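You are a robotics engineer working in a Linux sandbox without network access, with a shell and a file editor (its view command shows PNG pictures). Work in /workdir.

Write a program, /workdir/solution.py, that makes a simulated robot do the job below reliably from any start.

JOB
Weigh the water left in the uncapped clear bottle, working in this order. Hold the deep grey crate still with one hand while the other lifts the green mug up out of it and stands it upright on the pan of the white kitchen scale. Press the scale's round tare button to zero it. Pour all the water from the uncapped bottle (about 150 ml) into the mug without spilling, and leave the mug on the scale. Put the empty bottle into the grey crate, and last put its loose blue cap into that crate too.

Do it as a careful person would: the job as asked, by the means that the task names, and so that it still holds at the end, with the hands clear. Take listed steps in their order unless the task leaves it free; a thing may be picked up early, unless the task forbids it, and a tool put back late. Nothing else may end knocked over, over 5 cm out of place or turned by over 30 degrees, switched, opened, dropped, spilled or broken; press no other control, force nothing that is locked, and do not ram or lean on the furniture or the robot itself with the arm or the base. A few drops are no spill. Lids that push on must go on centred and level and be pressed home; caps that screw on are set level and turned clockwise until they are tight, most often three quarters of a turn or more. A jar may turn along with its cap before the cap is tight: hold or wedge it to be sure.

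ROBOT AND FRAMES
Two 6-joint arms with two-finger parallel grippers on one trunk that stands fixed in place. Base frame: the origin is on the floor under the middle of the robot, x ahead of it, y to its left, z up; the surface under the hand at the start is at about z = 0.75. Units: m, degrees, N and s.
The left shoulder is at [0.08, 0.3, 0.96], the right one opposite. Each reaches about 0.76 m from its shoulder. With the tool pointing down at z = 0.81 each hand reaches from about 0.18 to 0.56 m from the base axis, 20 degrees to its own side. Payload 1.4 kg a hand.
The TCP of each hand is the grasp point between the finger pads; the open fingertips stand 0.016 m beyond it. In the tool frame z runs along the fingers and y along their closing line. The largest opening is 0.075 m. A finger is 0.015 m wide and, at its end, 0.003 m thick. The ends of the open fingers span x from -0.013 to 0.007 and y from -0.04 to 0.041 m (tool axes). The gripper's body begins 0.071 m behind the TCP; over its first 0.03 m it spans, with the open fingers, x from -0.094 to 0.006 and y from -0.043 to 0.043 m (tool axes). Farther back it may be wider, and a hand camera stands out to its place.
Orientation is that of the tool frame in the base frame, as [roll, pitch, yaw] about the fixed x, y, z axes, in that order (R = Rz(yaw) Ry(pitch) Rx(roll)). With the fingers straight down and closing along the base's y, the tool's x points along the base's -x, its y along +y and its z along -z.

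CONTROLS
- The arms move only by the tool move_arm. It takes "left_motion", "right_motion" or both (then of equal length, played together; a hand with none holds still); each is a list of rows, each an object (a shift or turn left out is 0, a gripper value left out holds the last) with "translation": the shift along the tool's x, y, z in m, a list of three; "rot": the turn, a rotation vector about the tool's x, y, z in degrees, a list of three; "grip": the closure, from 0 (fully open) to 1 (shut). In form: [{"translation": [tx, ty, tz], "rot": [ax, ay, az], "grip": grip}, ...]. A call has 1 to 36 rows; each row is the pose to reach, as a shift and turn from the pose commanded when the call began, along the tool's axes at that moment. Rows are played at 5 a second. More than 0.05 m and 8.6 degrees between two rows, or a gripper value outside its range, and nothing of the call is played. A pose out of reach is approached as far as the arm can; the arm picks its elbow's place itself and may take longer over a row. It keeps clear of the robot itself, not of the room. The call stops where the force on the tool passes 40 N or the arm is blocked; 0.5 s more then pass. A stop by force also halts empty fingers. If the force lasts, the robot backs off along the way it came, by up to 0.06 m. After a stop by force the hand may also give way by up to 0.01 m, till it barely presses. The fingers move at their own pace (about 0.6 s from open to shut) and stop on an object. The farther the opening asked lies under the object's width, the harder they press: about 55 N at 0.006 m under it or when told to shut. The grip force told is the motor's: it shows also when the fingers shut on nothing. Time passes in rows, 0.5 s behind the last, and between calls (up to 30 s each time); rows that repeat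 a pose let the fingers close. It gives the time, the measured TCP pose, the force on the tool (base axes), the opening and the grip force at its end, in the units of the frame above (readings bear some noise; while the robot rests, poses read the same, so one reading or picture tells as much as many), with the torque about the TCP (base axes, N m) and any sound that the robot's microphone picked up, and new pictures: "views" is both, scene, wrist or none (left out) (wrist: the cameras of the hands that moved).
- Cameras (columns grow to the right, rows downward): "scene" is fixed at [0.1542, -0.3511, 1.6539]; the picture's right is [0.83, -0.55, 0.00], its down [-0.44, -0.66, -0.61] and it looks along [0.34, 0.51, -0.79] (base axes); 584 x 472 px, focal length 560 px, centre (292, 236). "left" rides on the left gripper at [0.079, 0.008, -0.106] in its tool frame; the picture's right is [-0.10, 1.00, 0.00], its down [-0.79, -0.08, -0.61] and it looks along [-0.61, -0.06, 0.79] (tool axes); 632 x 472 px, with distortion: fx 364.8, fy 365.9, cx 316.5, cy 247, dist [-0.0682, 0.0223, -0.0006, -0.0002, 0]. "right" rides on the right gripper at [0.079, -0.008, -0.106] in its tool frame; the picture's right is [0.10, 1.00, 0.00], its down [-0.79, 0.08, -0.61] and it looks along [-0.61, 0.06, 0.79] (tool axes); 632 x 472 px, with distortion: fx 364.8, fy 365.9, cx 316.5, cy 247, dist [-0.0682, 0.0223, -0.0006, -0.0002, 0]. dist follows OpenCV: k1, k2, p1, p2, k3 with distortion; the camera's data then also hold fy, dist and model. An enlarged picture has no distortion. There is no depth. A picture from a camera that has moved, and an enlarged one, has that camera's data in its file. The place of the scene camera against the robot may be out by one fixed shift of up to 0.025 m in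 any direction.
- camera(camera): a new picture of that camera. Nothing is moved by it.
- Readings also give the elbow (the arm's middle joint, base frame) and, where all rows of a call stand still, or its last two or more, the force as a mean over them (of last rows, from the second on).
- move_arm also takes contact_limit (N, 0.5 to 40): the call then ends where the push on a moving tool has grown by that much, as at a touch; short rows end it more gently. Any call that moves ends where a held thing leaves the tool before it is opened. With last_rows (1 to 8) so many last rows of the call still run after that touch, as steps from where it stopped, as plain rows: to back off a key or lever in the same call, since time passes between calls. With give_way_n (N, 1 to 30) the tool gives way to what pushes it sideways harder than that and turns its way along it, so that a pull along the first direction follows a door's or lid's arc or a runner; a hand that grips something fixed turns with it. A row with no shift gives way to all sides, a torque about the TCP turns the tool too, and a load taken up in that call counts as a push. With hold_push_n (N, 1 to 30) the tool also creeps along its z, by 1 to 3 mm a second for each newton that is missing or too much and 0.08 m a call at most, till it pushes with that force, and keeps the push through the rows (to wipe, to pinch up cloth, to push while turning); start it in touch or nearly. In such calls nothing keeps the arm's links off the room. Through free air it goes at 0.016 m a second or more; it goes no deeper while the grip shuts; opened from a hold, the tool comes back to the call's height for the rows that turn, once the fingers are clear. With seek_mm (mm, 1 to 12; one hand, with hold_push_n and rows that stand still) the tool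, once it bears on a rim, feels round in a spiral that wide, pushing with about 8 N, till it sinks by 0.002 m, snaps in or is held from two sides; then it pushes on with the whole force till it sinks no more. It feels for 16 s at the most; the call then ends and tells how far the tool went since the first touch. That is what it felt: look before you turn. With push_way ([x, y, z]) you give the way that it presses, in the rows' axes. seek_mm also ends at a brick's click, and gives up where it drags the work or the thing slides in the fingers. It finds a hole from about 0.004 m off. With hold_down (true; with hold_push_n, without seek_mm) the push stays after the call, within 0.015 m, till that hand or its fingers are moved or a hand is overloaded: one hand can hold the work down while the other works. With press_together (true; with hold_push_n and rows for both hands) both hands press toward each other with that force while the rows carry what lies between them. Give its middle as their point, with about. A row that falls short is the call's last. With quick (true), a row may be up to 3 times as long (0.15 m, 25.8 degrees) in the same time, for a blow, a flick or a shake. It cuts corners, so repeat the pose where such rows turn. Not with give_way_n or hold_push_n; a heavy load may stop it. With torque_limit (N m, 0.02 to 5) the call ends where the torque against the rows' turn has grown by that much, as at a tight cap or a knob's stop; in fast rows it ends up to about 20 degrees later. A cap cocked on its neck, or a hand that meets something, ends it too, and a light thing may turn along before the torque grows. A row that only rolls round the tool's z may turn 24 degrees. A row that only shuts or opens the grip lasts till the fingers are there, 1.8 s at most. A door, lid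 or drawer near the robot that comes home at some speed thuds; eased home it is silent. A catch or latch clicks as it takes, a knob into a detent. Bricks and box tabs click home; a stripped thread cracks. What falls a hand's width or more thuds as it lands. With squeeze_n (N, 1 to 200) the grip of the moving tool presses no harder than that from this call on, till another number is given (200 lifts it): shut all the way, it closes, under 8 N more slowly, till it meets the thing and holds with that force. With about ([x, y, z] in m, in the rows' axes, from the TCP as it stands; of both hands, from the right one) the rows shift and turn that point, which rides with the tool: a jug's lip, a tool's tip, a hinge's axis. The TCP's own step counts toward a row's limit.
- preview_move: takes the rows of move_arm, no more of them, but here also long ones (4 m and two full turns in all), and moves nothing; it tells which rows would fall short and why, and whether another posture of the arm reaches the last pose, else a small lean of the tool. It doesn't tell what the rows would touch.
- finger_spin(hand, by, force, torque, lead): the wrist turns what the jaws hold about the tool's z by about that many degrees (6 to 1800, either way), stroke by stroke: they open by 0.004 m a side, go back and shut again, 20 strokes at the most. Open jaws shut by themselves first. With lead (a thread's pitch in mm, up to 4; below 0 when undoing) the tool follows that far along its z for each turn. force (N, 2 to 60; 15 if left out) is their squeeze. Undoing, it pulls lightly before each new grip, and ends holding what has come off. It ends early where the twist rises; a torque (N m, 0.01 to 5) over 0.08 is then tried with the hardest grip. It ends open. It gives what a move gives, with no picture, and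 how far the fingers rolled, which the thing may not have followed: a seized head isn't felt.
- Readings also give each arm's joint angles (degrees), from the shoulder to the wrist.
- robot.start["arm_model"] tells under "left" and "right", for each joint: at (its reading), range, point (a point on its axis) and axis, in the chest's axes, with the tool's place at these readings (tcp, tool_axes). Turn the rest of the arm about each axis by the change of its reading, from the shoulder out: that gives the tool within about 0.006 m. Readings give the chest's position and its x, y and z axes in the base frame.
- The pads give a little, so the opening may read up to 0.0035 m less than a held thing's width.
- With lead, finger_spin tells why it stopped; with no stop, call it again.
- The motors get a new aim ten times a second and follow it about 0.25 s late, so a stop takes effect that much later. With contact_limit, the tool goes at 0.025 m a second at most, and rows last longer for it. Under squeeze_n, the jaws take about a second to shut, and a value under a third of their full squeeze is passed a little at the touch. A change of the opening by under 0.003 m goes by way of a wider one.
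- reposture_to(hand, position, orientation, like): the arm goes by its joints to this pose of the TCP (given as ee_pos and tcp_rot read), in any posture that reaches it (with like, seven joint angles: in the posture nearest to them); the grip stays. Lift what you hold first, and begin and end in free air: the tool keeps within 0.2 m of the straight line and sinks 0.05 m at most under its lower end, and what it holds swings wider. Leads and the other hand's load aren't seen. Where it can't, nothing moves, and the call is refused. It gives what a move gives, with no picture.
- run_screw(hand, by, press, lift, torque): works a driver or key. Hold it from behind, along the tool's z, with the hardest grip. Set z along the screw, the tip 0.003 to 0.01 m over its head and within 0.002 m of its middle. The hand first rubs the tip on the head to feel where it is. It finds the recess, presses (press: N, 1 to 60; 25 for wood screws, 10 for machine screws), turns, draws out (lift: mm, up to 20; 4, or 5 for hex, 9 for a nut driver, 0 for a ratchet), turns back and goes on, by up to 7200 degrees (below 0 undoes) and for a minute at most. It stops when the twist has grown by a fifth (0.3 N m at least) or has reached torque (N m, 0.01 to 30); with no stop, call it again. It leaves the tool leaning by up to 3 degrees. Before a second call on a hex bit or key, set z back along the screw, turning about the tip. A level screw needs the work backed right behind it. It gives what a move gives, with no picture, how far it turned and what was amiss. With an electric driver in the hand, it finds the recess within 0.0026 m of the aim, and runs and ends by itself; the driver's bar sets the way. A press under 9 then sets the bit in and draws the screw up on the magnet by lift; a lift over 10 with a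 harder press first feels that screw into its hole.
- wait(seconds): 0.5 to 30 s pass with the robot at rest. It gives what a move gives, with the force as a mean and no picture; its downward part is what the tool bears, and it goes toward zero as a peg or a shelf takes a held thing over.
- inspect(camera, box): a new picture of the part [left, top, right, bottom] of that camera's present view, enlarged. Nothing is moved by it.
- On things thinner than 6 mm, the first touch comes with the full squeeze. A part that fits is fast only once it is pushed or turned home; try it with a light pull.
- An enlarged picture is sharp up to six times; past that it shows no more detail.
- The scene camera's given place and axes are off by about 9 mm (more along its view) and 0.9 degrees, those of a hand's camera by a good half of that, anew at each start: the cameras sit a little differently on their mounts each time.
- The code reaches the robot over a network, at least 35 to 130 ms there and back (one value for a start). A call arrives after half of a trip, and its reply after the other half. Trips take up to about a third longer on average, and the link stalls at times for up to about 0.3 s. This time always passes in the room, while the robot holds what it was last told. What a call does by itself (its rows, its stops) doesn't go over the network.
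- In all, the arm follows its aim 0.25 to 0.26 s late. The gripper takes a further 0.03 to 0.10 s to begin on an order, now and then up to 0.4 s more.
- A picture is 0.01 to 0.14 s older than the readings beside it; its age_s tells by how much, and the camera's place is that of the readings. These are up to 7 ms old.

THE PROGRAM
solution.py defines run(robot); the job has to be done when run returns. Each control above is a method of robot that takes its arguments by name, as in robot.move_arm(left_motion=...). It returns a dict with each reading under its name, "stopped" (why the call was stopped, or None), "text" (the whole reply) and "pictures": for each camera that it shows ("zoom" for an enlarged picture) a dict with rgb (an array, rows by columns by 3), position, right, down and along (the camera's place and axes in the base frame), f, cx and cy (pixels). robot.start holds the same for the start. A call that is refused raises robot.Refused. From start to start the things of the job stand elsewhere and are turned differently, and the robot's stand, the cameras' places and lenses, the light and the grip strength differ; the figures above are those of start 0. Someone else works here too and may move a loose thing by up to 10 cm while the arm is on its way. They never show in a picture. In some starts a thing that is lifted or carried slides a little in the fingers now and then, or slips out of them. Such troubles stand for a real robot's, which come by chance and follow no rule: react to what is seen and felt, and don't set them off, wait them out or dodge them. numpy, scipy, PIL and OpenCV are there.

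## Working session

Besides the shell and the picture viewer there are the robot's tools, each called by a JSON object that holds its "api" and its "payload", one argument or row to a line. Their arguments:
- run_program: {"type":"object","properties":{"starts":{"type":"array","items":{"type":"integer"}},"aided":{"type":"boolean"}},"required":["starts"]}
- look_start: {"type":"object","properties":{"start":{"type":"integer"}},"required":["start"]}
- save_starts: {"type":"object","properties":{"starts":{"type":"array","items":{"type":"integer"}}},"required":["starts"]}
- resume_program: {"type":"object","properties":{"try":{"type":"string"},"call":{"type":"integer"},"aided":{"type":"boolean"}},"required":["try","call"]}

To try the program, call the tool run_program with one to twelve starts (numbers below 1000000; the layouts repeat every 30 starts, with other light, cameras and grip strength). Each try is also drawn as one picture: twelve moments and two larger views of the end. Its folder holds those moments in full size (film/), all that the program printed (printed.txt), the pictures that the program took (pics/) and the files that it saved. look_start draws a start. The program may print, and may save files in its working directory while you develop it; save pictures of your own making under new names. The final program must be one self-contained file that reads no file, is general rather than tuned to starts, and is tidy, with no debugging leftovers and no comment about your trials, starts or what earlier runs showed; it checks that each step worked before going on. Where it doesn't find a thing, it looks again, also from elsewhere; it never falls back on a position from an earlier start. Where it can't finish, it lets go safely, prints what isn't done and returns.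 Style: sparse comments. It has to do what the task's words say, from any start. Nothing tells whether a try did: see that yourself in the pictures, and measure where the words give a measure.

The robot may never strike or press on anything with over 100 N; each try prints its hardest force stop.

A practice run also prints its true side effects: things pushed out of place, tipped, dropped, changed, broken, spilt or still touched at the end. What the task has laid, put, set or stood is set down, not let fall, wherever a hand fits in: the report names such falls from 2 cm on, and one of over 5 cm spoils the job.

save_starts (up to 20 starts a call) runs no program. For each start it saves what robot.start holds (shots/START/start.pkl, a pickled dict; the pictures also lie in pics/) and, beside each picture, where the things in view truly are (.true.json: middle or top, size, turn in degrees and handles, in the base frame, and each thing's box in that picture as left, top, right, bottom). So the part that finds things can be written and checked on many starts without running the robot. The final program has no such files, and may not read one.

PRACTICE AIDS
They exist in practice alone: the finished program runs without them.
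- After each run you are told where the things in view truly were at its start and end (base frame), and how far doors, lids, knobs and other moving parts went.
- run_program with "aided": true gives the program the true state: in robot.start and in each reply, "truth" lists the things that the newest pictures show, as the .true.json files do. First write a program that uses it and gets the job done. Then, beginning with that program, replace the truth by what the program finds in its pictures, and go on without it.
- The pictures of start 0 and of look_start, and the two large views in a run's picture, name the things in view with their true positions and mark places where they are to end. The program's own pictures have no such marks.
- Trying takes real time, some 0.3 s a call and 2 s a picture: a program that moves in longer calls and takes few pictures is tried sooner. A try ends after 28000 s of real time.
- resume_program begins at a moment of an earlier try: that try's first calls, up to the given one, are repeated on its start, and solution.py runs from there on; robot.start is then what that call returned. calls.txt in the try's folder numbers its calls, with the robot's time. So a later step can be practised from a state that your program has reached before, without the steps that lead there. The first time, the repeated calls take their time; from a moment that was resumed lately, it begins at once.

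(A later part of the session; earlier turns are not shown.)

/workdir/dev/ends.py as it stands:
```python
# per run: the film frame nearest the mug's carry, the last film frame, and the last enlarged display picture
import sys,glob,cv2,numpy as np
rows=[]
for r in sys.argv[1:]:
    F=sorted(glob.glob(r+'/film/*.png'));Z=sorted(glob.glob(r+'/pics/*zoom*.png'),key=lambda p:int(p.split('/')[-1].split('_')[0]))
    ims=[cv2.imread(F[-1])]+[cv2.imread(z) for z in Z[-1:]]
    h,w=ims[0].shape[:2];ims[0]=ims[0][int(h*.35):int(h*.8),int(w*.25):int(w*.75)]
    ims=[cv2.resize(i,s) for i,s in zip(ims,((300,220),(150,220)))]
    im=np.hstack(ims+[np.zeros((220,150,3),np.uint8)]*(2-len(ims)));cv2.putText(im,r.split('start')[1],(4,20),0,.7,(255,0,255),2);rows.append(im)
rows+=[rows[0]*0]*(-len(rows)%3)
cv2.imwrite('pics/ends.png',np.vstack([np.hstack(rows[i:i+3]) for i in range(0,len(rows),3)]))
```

View /workdir/pics/ends.png

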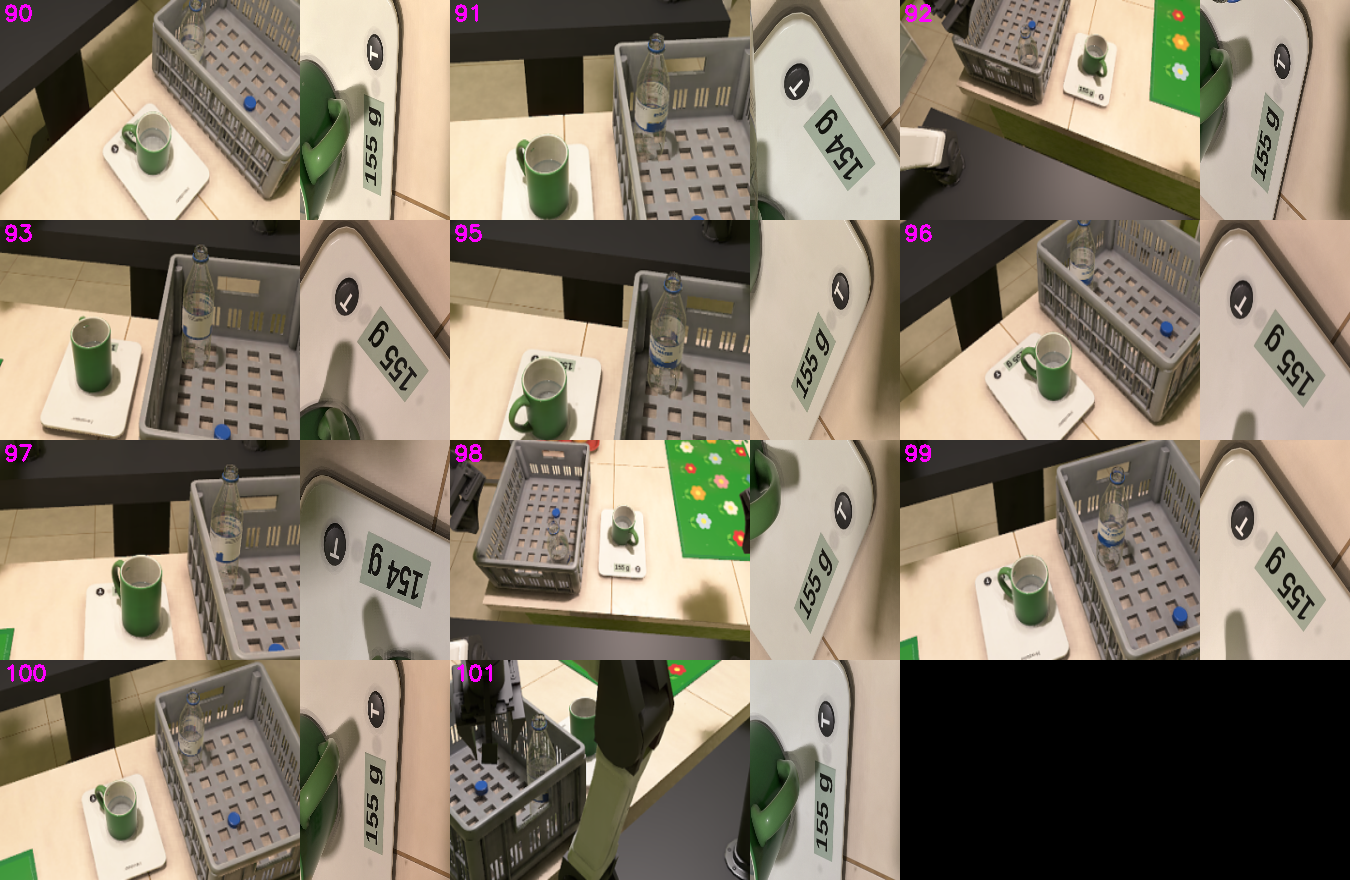

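View /workdir/pics/tares.png

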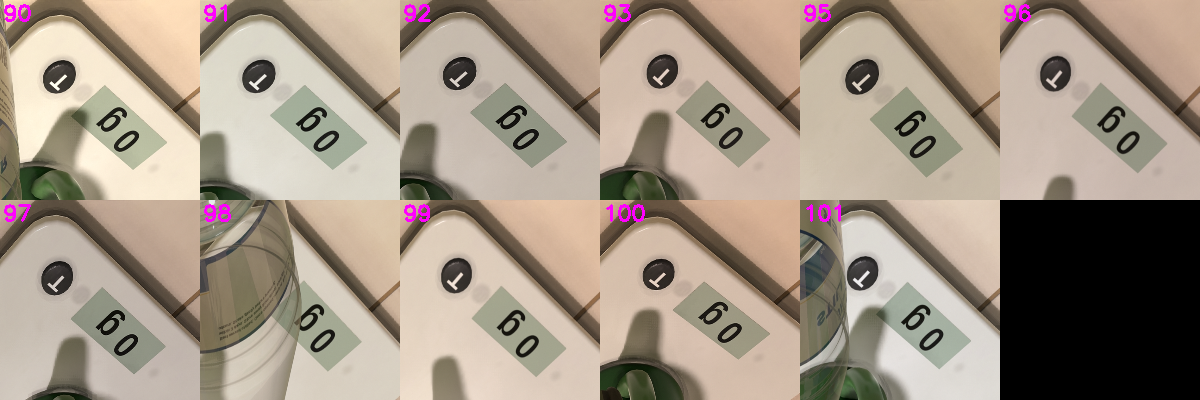

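{"api": "run_program", "payload": {
  "starts": [102,103,104,105,106,167,108,109,110,111,112,113]
}}

```text
start 102: the program ran to its end; ended at 439 s after 207 calls; force stops 0; side effects: none; picture: runs/029_start102/film.png
truly, at the start (base frame, m): spare crate middle [0.46, 0.18, 0.835], turned 0.0 degrees; mug middle [0.412, 0.15, 0.809], turned 180.0 degrees; kitchen scale pan top [0.448, -0.11, 0.768], turned -90.0 degrees; kitchen scale tare button middle [0.344, -0.165, 0.769], slid to -0.0 (shut 0.0, open 0.002); water bottle middle [0.351, -0.27, 0.856], turned -91.0 degrees; spare crate top [0.46, 0.18, 0.762], turned 0.0 degrees; lid middle [0.56, -0.23, 0.756], turned -90.0 degrees; kitchen scale middle [0.43, -0.11, 0.759], turned -90.0 degrees
truly, at the end (base frame, m): spare crate middle [0.46, 0.18, 0.835], turned 0.0 degrees; mug middle [0.422, -0.098, 0.815], turned -133.0 degrees; kitchen scale pan top [0.448, -0.11, 0.768], turned -90.0 degrees; kitchen scale tare button middle [0.344, -0.165, 0.769], slid to -0.0 (shut 0.0, open 0.002); water bottle middle [0.375, 0.131, 0.868], turned -11.0 degrees; spare crate top [0.46, 0.18, 0.762], turned 0.0 degrees; lid middle [0.546, 0.16, 0.768], turned -57.0 degrees; kitchen scale middle [0.43, -0.11, 0.759], turned -90.0 degrees
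truly, parts that move: kitchen scale tare button slides from 0 (shut) to 2 (open) mm: -0 at the start, -0 to 2 on the way, -0 at the end
Done. The water in the mug weighs 155 g.

start 103: the program ran to its end; ended at 453 s after 210 calls; force stops 0; side effects: none; picture: runs/029_start103/film.png
truly, at the start (base frame, m): spare crate middle [0.51, 0.28, 0.835], turned 0.0 degrees; mug middle [0.462, 0.25, 0.809], turned 180.0 degrees; kitchen scale pan top [0.498, -0.01, 0.768], turned -90.0 degrees; kitchen scale tare button middle [0.394, -0.065, 0.769], slid to -0.0 (shut 0.0, open 0.002); water bottle middle [0.481, -0.166, 0.856], turned 66.0 degrees; spare crate top [0.51, 0.28, 0.762], turned 0.0 degrees; lid middle [0.61, -0.13, 0.756], turned -90.0 degrees; kitchen scale middle [0.48, -0.01, 0.759], turned -90.0 degrees
truly, at the end (base frame, m): spare crate middle [0.51, 0.28, 0.835], turned 0.0 degrees; mug middle [0.455, -0.018, 0.815], turned -146.0 degrees; kitchen scale pan top [0.498, -0.01, 0.768], turned -90.0 degrees; kitchen scale tare button middle [0.394, -0.065, 0.769], slid to -0.0 (shut 0.0, open 0.002); water bottle middle [0.425, 0.199, 0.868], turned 75.0 degrees; spare crate top [0.51, 0.28, 0.762], turned 0.0 degrees; lid middle [0.549, 0.292, 0.768], turned -90.0 degrees
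truly, parts that move: kitchen scale tare button slides from 0 (shut) to 2 (open) mm: -0 at the start, -0 to 2 on the way, -0 at the end
Done. The water in the mug weighs 155 g.

start 104: the program ran to its end; ended at 457 s after 219 calls; force stops 0; side effects: none; picture: runs/029_start104/film.png
truly, at the start (base frame, m): spare crate middle [0.51, 0.28, 0.835], turned 0.0 degrees; mug middle [0.462, 0.25, 0.809], turned 180.0 degrees; kitchen scale pan top [0.498, -0.01, 0.768], turned -90.0 degrees; kitchen scale tare button middle [0.394, -0.065, 0.769], slid to -0.0 (shut 0.0, open 0.002); water bottle middle [0.397, -0.18, 0.856], turned 8.0 degrees; spare crate top [0.51, 0.28, 0.762], turned 0.0 degrees; lid middle [0.61, -0.13, 0.756], turned -90.0 degrees; kitchen scale middle [0.48, -0.01, 0.759], turned -90.0 degrees
truly, at the end (base frame, m): spare crate middle [0.51, 0.28, 0.835], turned 0.0 degrees; mug middle [0.457, 0.008, 0.815], turned -139.0 degrees; kitchen scale pan top [0.498, -0.01, 0.768], turned -90.0 degrees; kitchen scale tare button middle [0.394, -0.065, 0.769], slid to -0.0 (shut 0.0, open 0.002); water bottle middle [0.424, 0.207, 0.868], turned 7.0 degrees; spare crate top [0.51, 0.28, 0.762], turned 0.0 degrees; lid middle [0.552, 0.262, 0.768], turned -58.0 degrees
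truly, parts that move: kitchen scale tare button slides from 0 (shut) to 2 (open) mm: -0 at the start, -0 to 2 on the way, -0 at the end
Done. The water in the mug weighs 154 g.

start 105: the program ran to its end; ended at 420 s after 204 calls; force stops 0; side effects: none; picture: runs/029_start105/film.png
truly, at the start (base frame, m): spare crate middle [0.51, 0.23, 0.835], turned 0.0 degrees; mug middle [0.462, 0.2, 0.809], turned 180.0 degrees; kitchen scale pan top [0.498, -0.06, 0.768], turned -90.0 degrees; kitchen scale tare button middle [0.394, -0.115, 0.769], slid to -0.0 (shut 0.0, open 0.002); water bottle middle [0.398, -0.237, 0.856], turned -163.0 degrees; spare crate top [0.51, 0.23, 0.762], turned 0.0 degrees; lid middle [0.61, -0.18, 0.756], turned -90.0 degrees; kitchen scale middle [0.48, -0.06, 0.759], turned -90.0 degrees
truly, at the end (base frame, m): spare crate middle [0.51, 0.231, 0.835], turned 0.0 degrees; mug middle [0.459, -0.044, 0.815], turned -139.0 degrees; kitchen scale pan top [0.498, -0.06, 0.768], turned -90.0 degrees; kitchen scale tare button middle [0.394, -0.115, 0.769], slid to -0.0 (shut 0.0, open 0.002); water bottle middle [0.384, 0.152, 0.868], turned -84.0 degrees; spare crate top [0.51, 0.231, 0.762], turned 0.0 degrees; lid middle [0.556, 0.213, 0.768], turned -60.0 degrees
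truly, parts that move: kitchen scale tare button slides from 0 (shut) to 2 (open) mm: -0 at the start, -0 to 2 on the way, -0 at the end
Done. The water in the mug weighs 155 g.

start 106: the program ran to its end; ended at 458 s after 211 calls; force stops 0; side effects: none; picture: runs/029_start106/film.png
truly, at the start (base frame, m): spare crate middle [0.46, 0.18, 0.835], turned 0.0 degrees; mug middle [0.412, 0.15, 0.809], turned 180.0 degrees; kitchen scale pan top [0.448, -0.11, 0.768], turned -90.0 degrees; kitchen scale tare button middle [0.344, -0.165, 0.769], slid to -0.0 (shut 0.0, open 0.002); water bottle middle [0.459, -0.247, 0.856], turned -169.0 degrees; spare crate top [0.46, 0.18, 0.762], turned 0.0 degrees; lid middle [0.56, -0.23, 0.756], turned -90.0 degrees; kitchen scale middle [0.43, -0.11, 0.759], turned -90.0 degrees
truly, at the end (base frame, m): spare crate middle [0.46, 0.179, 0.835], turned 0.0 degrees; mug middle [0.429, -0.103, 0.815], turned 158.0 degrees; kitchen scale tare button middle [0.344, -0.165, 0.769], slid to -0.0 (shut 0.0, open 0.002); water bottle middle [0.377, 0.13, 0.868], turned -88.0 degrees; spare crate top [0.46, 0.179, 0.762], turned 0.0 degrees; lid middle [0.55, 0.16, 0.768], turned -59.0 degrees; kitchen scale middle [0.43, -0.11, 0.759], turned -90.0 degrees
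truly, parts that move: kitchen scale tare button slides from 0 (shut) to 2 (open) mm: -0 at the start, -0 to 2 on the way, -0 at the end
Done. The water in the mug weighs 155 g.

start 167: the program ran to its end; ended at 751 s after 349 calls; force stops 0; side effects: none; picture: runs/029_start167/film.png
truly, at the start (base frame, m): spare crate middle [0.56, 0.18, 0.835], turned 0.0 degrees; mug middle [0.512, 0.15, 0.809], turned 180.0 degrees; kitchen scale pan top [0.548, -0.11, 0.768], turned -90.0 degrees; water bottle middle [0.427, -0.251, 0.856], turned -87.0 degrees; lid middle [0.66, -0.23, 0.756], turned -90.0 degrees; kitchen scale middle [0.53, -0.11, 0.759], turned -90.0 degrees
truly, at the end (base frame, m): spare crate middle [0.559, 0.179, 0.835], turned 0.0 degrees; mug middle [0.532, -0.106, 0.815], turned 161.0 degrees; kitchen scale pan top [0.548, -0.11, 0.768], turned -90.0 degrees; kitchen scale tare button middle [0.444, -0.165, 0.769], slid to -0.0 (shut 0.0, open 0.002); water bottle middle [0.431, 0.1, 0.868], turned 38.0 degrees; spare crate top [0.559, 0.179, 0.762], turned 0.0 degrees; lid middle [0.556, 0.161, 0.768], turned -142.0 degrees
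truly, parts that move: kitchen scale tare button slides from 0 (shut) to 2 (open) mm: -0 at the start, -0 to 1.2 on the way, -0 at the end
Trouble: a move was stopped: stopped in row 13 (left hand): the held thing left the tool; the commanded pose is now the measured one.
Trouble: a move was stopped: stopped in row 11 (left hand): the held thing left the tool; the commanded pose is now the measured one.
The crate is let go with the mug lifted out but not yet on the scale, since there is no room to set the mug down.
Done. The water in the mug weighs 155 g.

start 108: the program ran to its end; ended at 458 s after 214 calls; force stops 0; side effects: none; picture: runs/029_start108/film.png
truly, at the start (base frame, m): spare crate middle [0.468, 0.229, 0.835], turned -1.0 degrees; mug middle [0.415, 0.2, 0.809], turned 180.0 degrees; kitchen scale pan top [0.448, -0.06, 0.768], turned -90.0 degrees; kitchen scale tare button middle [0.344, -0.115, 0.769], slid to -0.0 (shut 0.0, open 0.002); water bottle middle [0.362, -0.209, 0.856], turned -62.0 degrees; lid middle [0.56, -0.18, 0.756], turned -90.0 degrees; kitchen scale middle [0.43, -0.06, 0.759], turned -90.0 degrees
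truly, at the end (base frame, m): spare crate middle [0.468, 0.229, 0.835], turned -1.0 degrees; mug middle [0.441, -0.072, 0.815], turned -142.0 degrees; kitchen scale pan top [0.448, -0.06, 0.768], turned -90.0 degrees; kitchen scale tare button middle [0.344, -0.115, 0.769], slid to -0.0 (shut 0.0, open 0.002); water bottle middle [0.383, 0.146, 0.868], turned -45.0 degrees; spare crate top [0.468, 0.229, 0.762], turned -1.0 degrees; lid middle [0.513, 0.241, 0.768], turned -21.0 degrees; kitchen scale middle [0.43, -0.06, 0.759], turned -90.0 degrees
truly, parts that move: kitchen scale tare button slides from 0 (shut) to 2 (open) mm: -0 at the start, -0 to 2 on the way, -0 at the end
Done. The water in the mug weighs 154 g.

start 109: the program ran to its end; ended at 457 s after 210 calls; force stops 0; side effects: none; picture: runs/029_start109/film.png
truly, at the start (base frame, m): spare crate middle [0.51, 0.23, 0.835], turned 0.0 degrees; mug middle [0.462, 0.2, 0.809], turned 180.0 degrees; kitchen scale pan top [0.498, -0.06, 0.768], turned -90.0 degrees; kitchen scale tare button middle [0.394, -0.115, 0.769], slid to -0.0 (shut 0.0, open 0.002); water bottle middle [0.455, -0.216, 0.856], turned -161.0 degrees; spare crate top [0.51, 0.23, 0.762], turned 0.0 degrees; lid middle [0.61, -0.18, 0.756], turned -90.0 degrees; kitchen scale middle [0.48, -0.06, 0.759], turned -90.0 degrees
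truly, at the end (base frame, m): spare crate middle [0.51, 0.23, 0.835], turned 0.0 degrees; mug middle [0.457, -0.067, 0.815], turned -148.0 degrees; kitchen scale pan top [0.498, -0.06, 0.768], turned -90.0 degrees; kitchen scale tare button middle [0.394, -0.115, 0.769], slid to -0.0 (shut 0.0, open 0.002); water bottle middle [0.386, 0.149, 0.868], turned -20.0 degrees; spare crate top [0.51, 0.23, 0.762], turned 0.0 degrees; lid middle [0.556, 0.211, 0.768], turned -129.0 degrees
truly, parts that move: kitchen scale tare button slides from 0 (shut) to 2 (open) mm: -0 at the start, -0 to 2 on the way, -0 at the end
Done. The water in the mug weighs 155 g.

start 110: the program ran to its end; ended at 483 s after 216 calls; force stops 0; side effects: none; picture: runs/029_start110/film.png
truly, at the start (base frame, m): spare crate middle [0.51, 0.28, 0.835], turned 0.0 degrees; mug middle [0.462, 0.25, 0.809], turned 180.0 degrees; kitchen scale pan top [0.498, -0.01, 0.768], turned -90.0 degrees; water bottle middle [0.413, -0.173, 0.856], turned -103.0 degrees; spare crate top [0.51, 0.28, 0.762], turned 0.0 degrees; lid middle [0.61, -0.13, 0.756], turned -90.0 degrees; kitchen scale middle [0.48, -0.01, 0.759], turned -90.0 degrees
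truly, at the end (base frame, m): spare crate middle [0.51, 0.279, 0.835], turned 0.0 degrees; mug middle [0.461, -0.024, 0.815], turned -133.0 degrees; kitchen scale tare button middle [0.394, -0.065, 0.769], slid to -0.0 (shut 0.0, open 0.002); water bottle middle [0.38, 0.199, 0.868], turned -82.0 degrees; spare crate top [0.51, 0.279, 0.762], turned 0.0 degrees; lid middle [0.553, 0.261, 0.768], turned -91.0 degrees
truly, parts that move: kitchen scale tare button slides from 0 (shut) to 2 (open) mm: -0 at the start, -0 to 2 on the way, -0 at the end
Done. The water in the mug weighs 155 g.

start 111: the program ran to its end; ended at 457 s after 221 calls; force stops 0; side effects: none; picture: runs/029_start111/film.png
truly, at the start (base frame, m): spare crate middle [0.56, 0.18, 0.835], turned 0.0 degrees; mug middle [0.512, 0.15, 0.809], turned 180.0 degrees; kitchen scale pan top [0.548, -0.11, 0.768], turned -90.0 degrees; kitchen scale tare button middle [0.444, -0.165, 0.769], slid to -0.0 (shut 0.0, open 0.002); water bottle middle [0.476, -0.25, 0.856], turned 100.0 degrees; spare crate top [0.56, 0.18, 0.762], turned 0.0 degrees; lid middle [0.66, -0.23, 0.756], turned -90.0 degrees; kitchen scale middle [0.53, -0.11, 0.759], turned -90.0 degrees
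truly, at the end (base frame, m): spare crate middle [0.56, 0.18, 0.835], turned 0.0 degrees; mug middle [0.51, -0.097, 0.815], turned -159.0 degrees; kitchen scale pan top [0.548, -0.11, 0.768], turned -90.0 degrees; kitchen scale tare button middle [0.444, -0.165, 0.769], slid to -0.0 (shut 0.0, open 0.002); water bottle middle [0.43, 0.099, 0.868], turned -180.0 degrees; spare crate top [0.56, 0.18, 0.762], turned 0.0 degrees; lid middle [0.604, 0.225, 0.768], turned -49.0 degrees; kitchen scale middle [0.53, -0.11, 0.759], turned -90.0 degrees
truly, parts that move: kitchen scale tare button slides from 0 (shut) to 2 (open) mm: -0 at the start, -0 to 0.9 on the way, -0 at the end
Done. The water in the mug weighs 155 g.

start 112: the program ran to its end; ended at 476 s after 214 calls; force stops 0; side effects: none; picture: runs/029_start112/film.png
truly, at the start (base frame, m): spare crate middle [0.51, 0.28, 0.835], turned 0.0 degrees; mug middle [0.462, 0.25, 0.809], turned 180.0 degrees; kitchen scale pan top [0.498, -0.01, 0.768], turned -90.0 degrees; kitchen scale tare button middle [0.394, -0.065, 0.769], slid to -0.0 (shut 0.0, open 0.002); water bottle middle [0.478, -0.153, 0.856], turned 171.0 degrees; lid middle [0.61, -0.13, 0.756], turned -90.0 degrees; kitchen scale middle [0.48, -0.01, 0.759], turned -90.0 degrees
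truly, at the end (base frame, m): spare crate middle [0.51, 0.28, 0.835], turned 0.0 degrees; mug middle [0.461, 0.007, 0.815], turned -140.0 degrees; kitchen scale pan top [0.498, -0.01, 0.768], turned -90.0 degrees; kitchen scale tare button middle [0.394, -0.065, 0.769], slid to -0.0 (shut 0.0, open 0.002); water bottle middle [0.384, 0.206, 0.868], turned 141.0 degrees; spare crate top [0.51, 0.28, 0.762], turned 0.0 degrees; lid middle [0.554, 0.261, 0.768], turned -60.0 degrees
truly, parts that move: kitchen scale tare button slides from 0 (shut) to 2 (open) mm: -0 at the start, -0 to 2 on the way, -0 at the end
Done. The water in the mug weighs 155 g.

start 113: the program ran to its end; ended at 438 s after 213 calls; force stops 0; side effects: none; picture: runs/029_start113/film.png
truly, at the start (base frame, m): spare crate middle [0.51, 0.28, 0.835], turned 0.0 degrees; mug middle [0.462, 0.25, 0.809], turned 180.0 degrees; kitchen scale pan top [0.498, -0.01, 0.768], turned -90.0 degrees; kitchen scale tare button middle [0.394, -0.065, 0.769], slid to -0.0 (shut 0.0, open 0.002); water bottle middle [0.388, -0.151, 0.856], turned 160.0 degrees; spare crate top [0.51, 0.28, 0.762], turned 0.0 degrees; lid middle [0.61, -0.13, 0.756], turned -90.0 degrees; kitchen scale middle [0.48, -0.01, 0.759], turned -90.0 degrees
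truly, at the end (base frame, m): spare crate middle [0.51, 0.28, 0.835], turned 0.0 degrees; mug middle [0.486, -0.019, 0.815], turned -154.0 degrees; kitchen scale pan top [0.498, -0.01, 0.768], turned -90.0 degrees; kitchen scale tare button middle [0.394, -0.065, 0.769], slid to -0.0 (shut 0.0, open 0.002); water bottle middle [0.384, 0.194, 0.868], turned -124.0 degrees; spare crate top [0.51, 0.28, 0.762], turned 0.0 degrees; lid middle [0.507, 0.263, 0.768], turned -48.0 degrees
truly, parts that move: kitchen scale tare button slides from 0 (shut) to 2 (open) mm: -0 at the start, -0 to 2 on the way, -0 at the end
Done. The water in the mug weighs 155 g.
```

```bash
cd /workdir && md5sum solution.py bak/final_028.py && wc -l solution.py && ls runs | tail -30 && python dev/ends.py runs/029_start{102,103,104,105,106,167,108,109,110,111,112,113}
```

```text
2e0884029e3103ede2bf30bb60ef558f  solution.py
2e0884029e3103ede2bf30bb60ef558f  bak/final_028.py
1506 solution.py
023_start137
024_start137
025_start137
026_start17
026_start5
027_start17
027_start5
028_start100
028_start101
028_start90
028_start91
028_start92
028_start93
028_start95
028_start96
028_start97
028_start98
028_start99
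029_start102
029_start103
029_start104
029_start105
029_start106
029_start108
029_start109
029_start110
029_start111
029_start112
029_start113
029_start167
```

```bash
cd /workdir && for d in runs/029_start*; do echo "== $d"; tail -n 8 $d/printed.txt; done; grep -n "#" solution.py | head -80; grep -nE "open\(|pickle|truth|np\.load|imread|imwrite" solution.py
```

```text
== runs/029_start102
Done. The water in the mug weighs 155 g.
== runs/029_start103
Done. The water in the mug weighs 155 g.
== runs/029_start104
Done. The water in the mug weighs 154 g.
== runs/029_start105
Done. The water in the mug weighs 155 g.
== runs/029_start106
Done. The water in the mug weighs 155 g.
== runs/029_start108
Done. The water in the mug weighs 154 g.
== runs/029_start109
Done. The water in the mug weighs 155 g.
== runs/029_start110
Done. The water in the mug weighs 155 g.
== runs/029_start111
Done. The water in the mug weighs 155 g.
== runs/029_start112
Done. The water in the mug weighs 155 g.
== runs/029_start113
Done. The water in the mug weighs 155 g.
== runs/029_start167
Trouble: a move was stopped: stopped in row 13 (left hand): the held thing left the tool; the commanded pose is now the measured one.
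Trouble: a move was stopped: stopped in row 11 (left hand): the held thing left the tool; the commanded pose is now the measured one.
The crate is let go with the mug lifted out but not yet on the scale, since there is no room to set the mug down.
Done. The water in the mug weighs 155 g.
37:# ---------------------------------------------------------------- geometry
131:# ---------------------------------------------------------------- arms
195:    # Spread of the errors: joint zeros, camera turn, camera shift, base shift, base tilt.
269:# ---------------------------------------------------------------- pictures
336:# ---------------------------------------------------------------- calibration
412:# ---------------------------------------------------------------- finding things
413:# A model lists pairs of points on a thing, the first of which shows more of a layer than the second by about
414:# the given contrast; under a negative contrast they differ either way.
415:# Round things are given with x toward the camera; side is the angle from there to their outline.
500:    radius: float  # 0 if it is not round
502:    least: float  # score
503:    pivot: np.ndarray  # the point to look at and to turn it about
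504:    distance: float = 0.34  # of the camera, at least
621:DIGITS = np.array([[[mark == "#" for mark in part] for part in row.split()] for row in """\
622:.####. ..##.. .####. .####. ...##. .##### .####. ###### .####. .####.
623:##..## ####.. ##..## ##..## ..###. .#.... ##..## ....## ##..## ##..##
624:##..## ..##.. ....## ....## ..###. ##.... ##.... ...##. ##..## ##..##
625:##..## ..##.. ....## ...##. .#.##. #####. #####. ...##. .####. ##..##
626:##..## ..##.. ...##. ..###. .#.##. ##..## ##..## ..##.. .####. ##..##
627:##..## ..##.. ..##.. ....## #..##. ....## ##..## ..##.. ##..## .#####
628:##..## ..##.. .##... ....## ###### ....## ##..## .##... ##..## ....##
629:##..## ..##.. ##.... ##..## ...##. ##..## ##..## .##... ##..## ##..##
630:.####. ###### ###### .####. ...##. .####. .####. .##... .####. .####.""".splitlines()]).swapaxes(0, 1).reshape(10, -1)
654:# ---------------------------------------------------------------- free space
821:# ---------------------------------------------------------------- grips
822:# Each function lists candidates: the TCP's offset from the thing, the tool's axes, and a cost.
902:# ---------------------------------------------------------------- moving
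1010:# ---------------------------------------------------------------- handling things
1014:    # Poses of the left hand, mirrored for the right: x, y, z, heading, tilt, roll.
1191:        # On the mug's curved wall the whole pads stay farther apart than their tips alone.
1264:# ---------------------------------------------------------------- the job
1267:    # Where each thing is sought first: x, y and reach.
```

View /workdir/pics/ends.png

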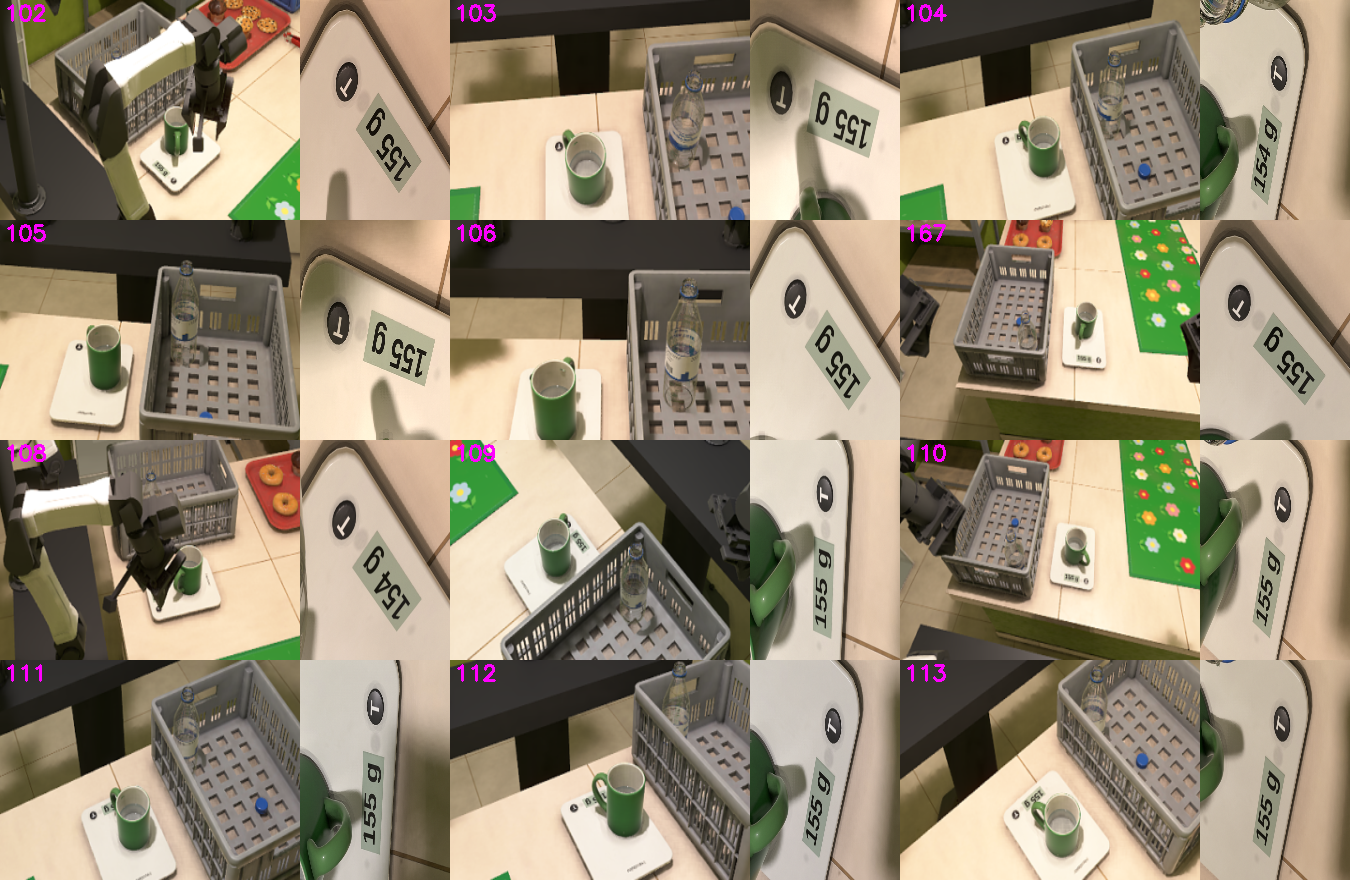

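```bash
cd /workdir && cat dev/ends.py && ls runs/029_start167 runs/029_start167/film | head -50; cat runs/028_start91/printed.txt
```

```text
# per run: the film frame nearest the mug's carry, the last film frame, and the last enlarged display picture
import sys,glob,cv2,numpy as np
rows=[]
for r in sys.argv[1:]:
    F=sorted(glob.glob(r+'/film/*.png'));Z=sorted(glob.glob(r+'/pics/*zoom*.png'),key=lambda p:int(p.split('/')[-1].split('_')[0]))
    ims=[cv2.imread(F[-1])]+[cv2.imread(z) for z in Z[-1:]]
    h,w=ims[0].shape[:2];ims[0]=ims[0][int(h*.35):int(h*.8),int(w*.25):int(w*.75)]
    ims=[cv2.resize(i,s) for i,s in zip(ims,((300,220),(150,220)))]
    im=np.hstack(ims+[np.zeros((220,150,3),np.uint8)]*(2-len(ims)));cv2.putText(im,r.split('start')[1],(4,20),0,.7,(255,0,255),2);rows.append(im)
rows+=[rows[0]*0]*(-len(rows)%3)
cv2.imwrite('pics/ends.png',np.vstack([np.hstack(rows[i:i+3]) for i in range(0,len(rows),3)]))
runs/029_start167:
calls.txt
film
film.png
pics
printed.txt
solution.py

runs/029_start167/film:
00_0s.png
01_27s.png
02_51s.png
03_99s.png
04_131s.png
05_174s.png
06_238s.png
07_303s.png
08_382s.png
09_507s.png
10_625s.png
11_751s.png
Trouble: a move was stopped: stopped in row 10 (left hand): the held thing left the tool; the commanded pose is now the measured one.
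Done. The water in the mug weighs 154 g.
```

```bash
cd /workdir && grep -n -i -B6 -A6 "left the tool" runs/028_start91/calls.txt | cut -c1-220; echo ----; head -n 3 runs/028_start91/calls.txt | cut -c1-220; wc -l runs/028_start91/calls.txt; ls runs/028_start91/film; ls runs/028_start91/pics | head -80
```

```text
----
1 1.3 s move_arm
2 4.3 s move_arm
3 5.5 s move_arm
274 runs/028_start91/calls.txt
00_0s.png
01_27s.png
02_49s.png
03_88s.png
04_113s.png
05_150s.png
06_193s.png
07_248s.png
08_315s.png
09_396s.png
10_490s.png
11_577s.png
000_left.json
000_left.png
000_right.json
000_right.png
000_scene.json
000_scene.png
008_left.json
008_left.png
009_right.json
009_right.png
011_left.json
011_left.png
012_right.json
012_right.png
015_left.json
015_left.png
016_right.json
016_right.png
019_left.json
019_left.png
020_right.json
020_right.png
023_left.json
023_left.png
024_right.json
024_right.png
027_left.json
027_left.png
028_right.json
028_right.png
031_left.json
031_left.png
032_right.json
032_right.png
035_left.json
035_left.png
036_right.json
036_right.png
038_left.json
038_left.png
039_right.json
039_right.png
042_left.json
042_left.png
043_right.json
043_right.png
048_left.json
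048_left.png
059_left.json
059_left.png
080_left.json
080_left.png
081_right.json
081_right.png
084_left.json
084_left.png
085_right.json
085_right.png
087_left.json
087_left.png
088_right.json
088_right.png
091_left.json
091_left.png
092_right.json
092_right.png
094_left.json
094_left.png
095_right.json
095_right.png
098_left.json
098_left.png
099_right.json
099_right.png
101_left.json
101_left.png
102_right.json
102_right.png
105_left.json
105_left.png
```

View /workdir/runs/028_start91/film.png

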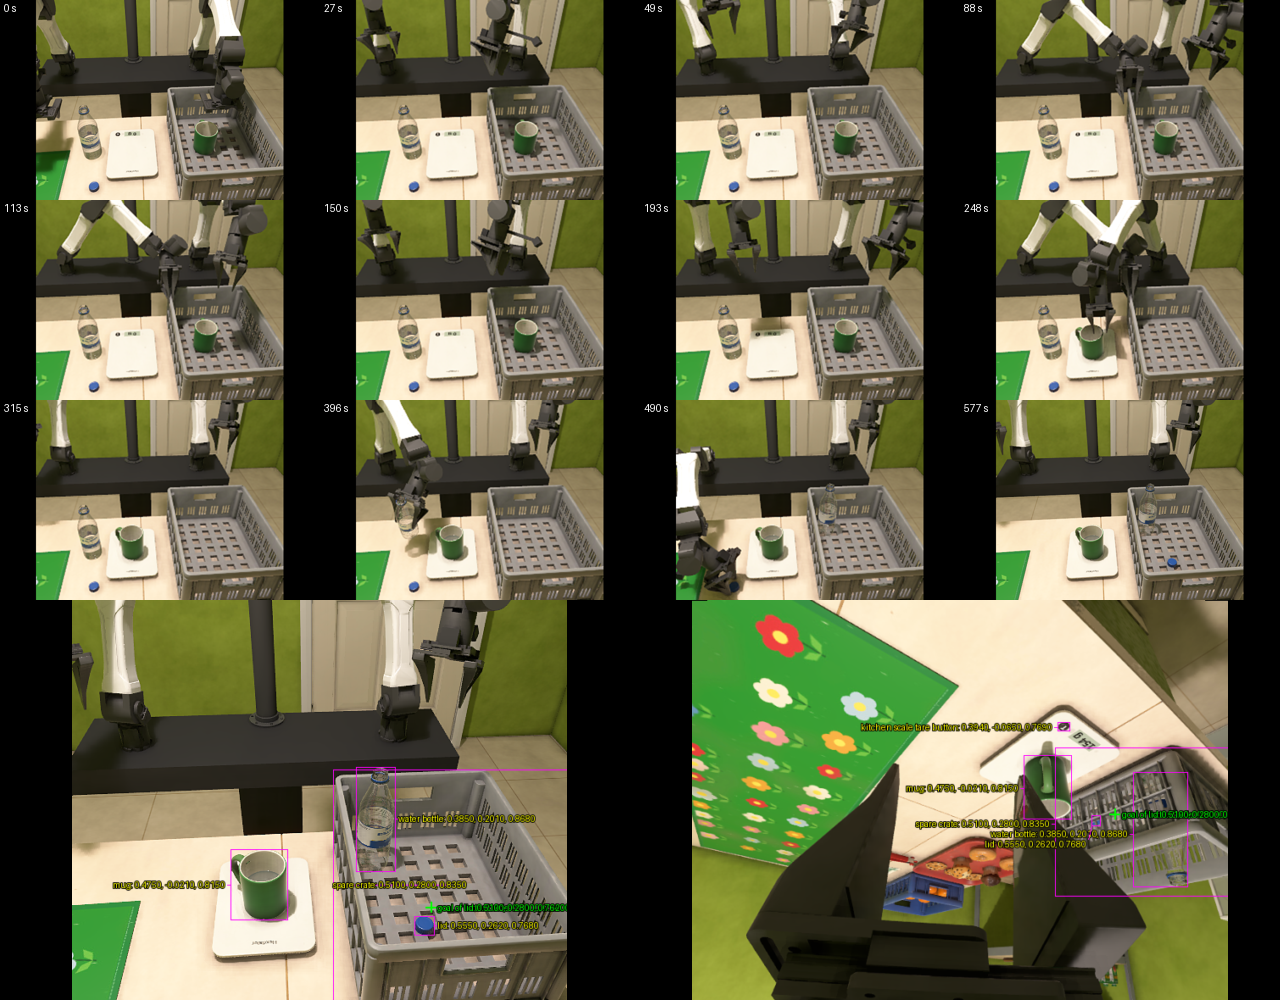

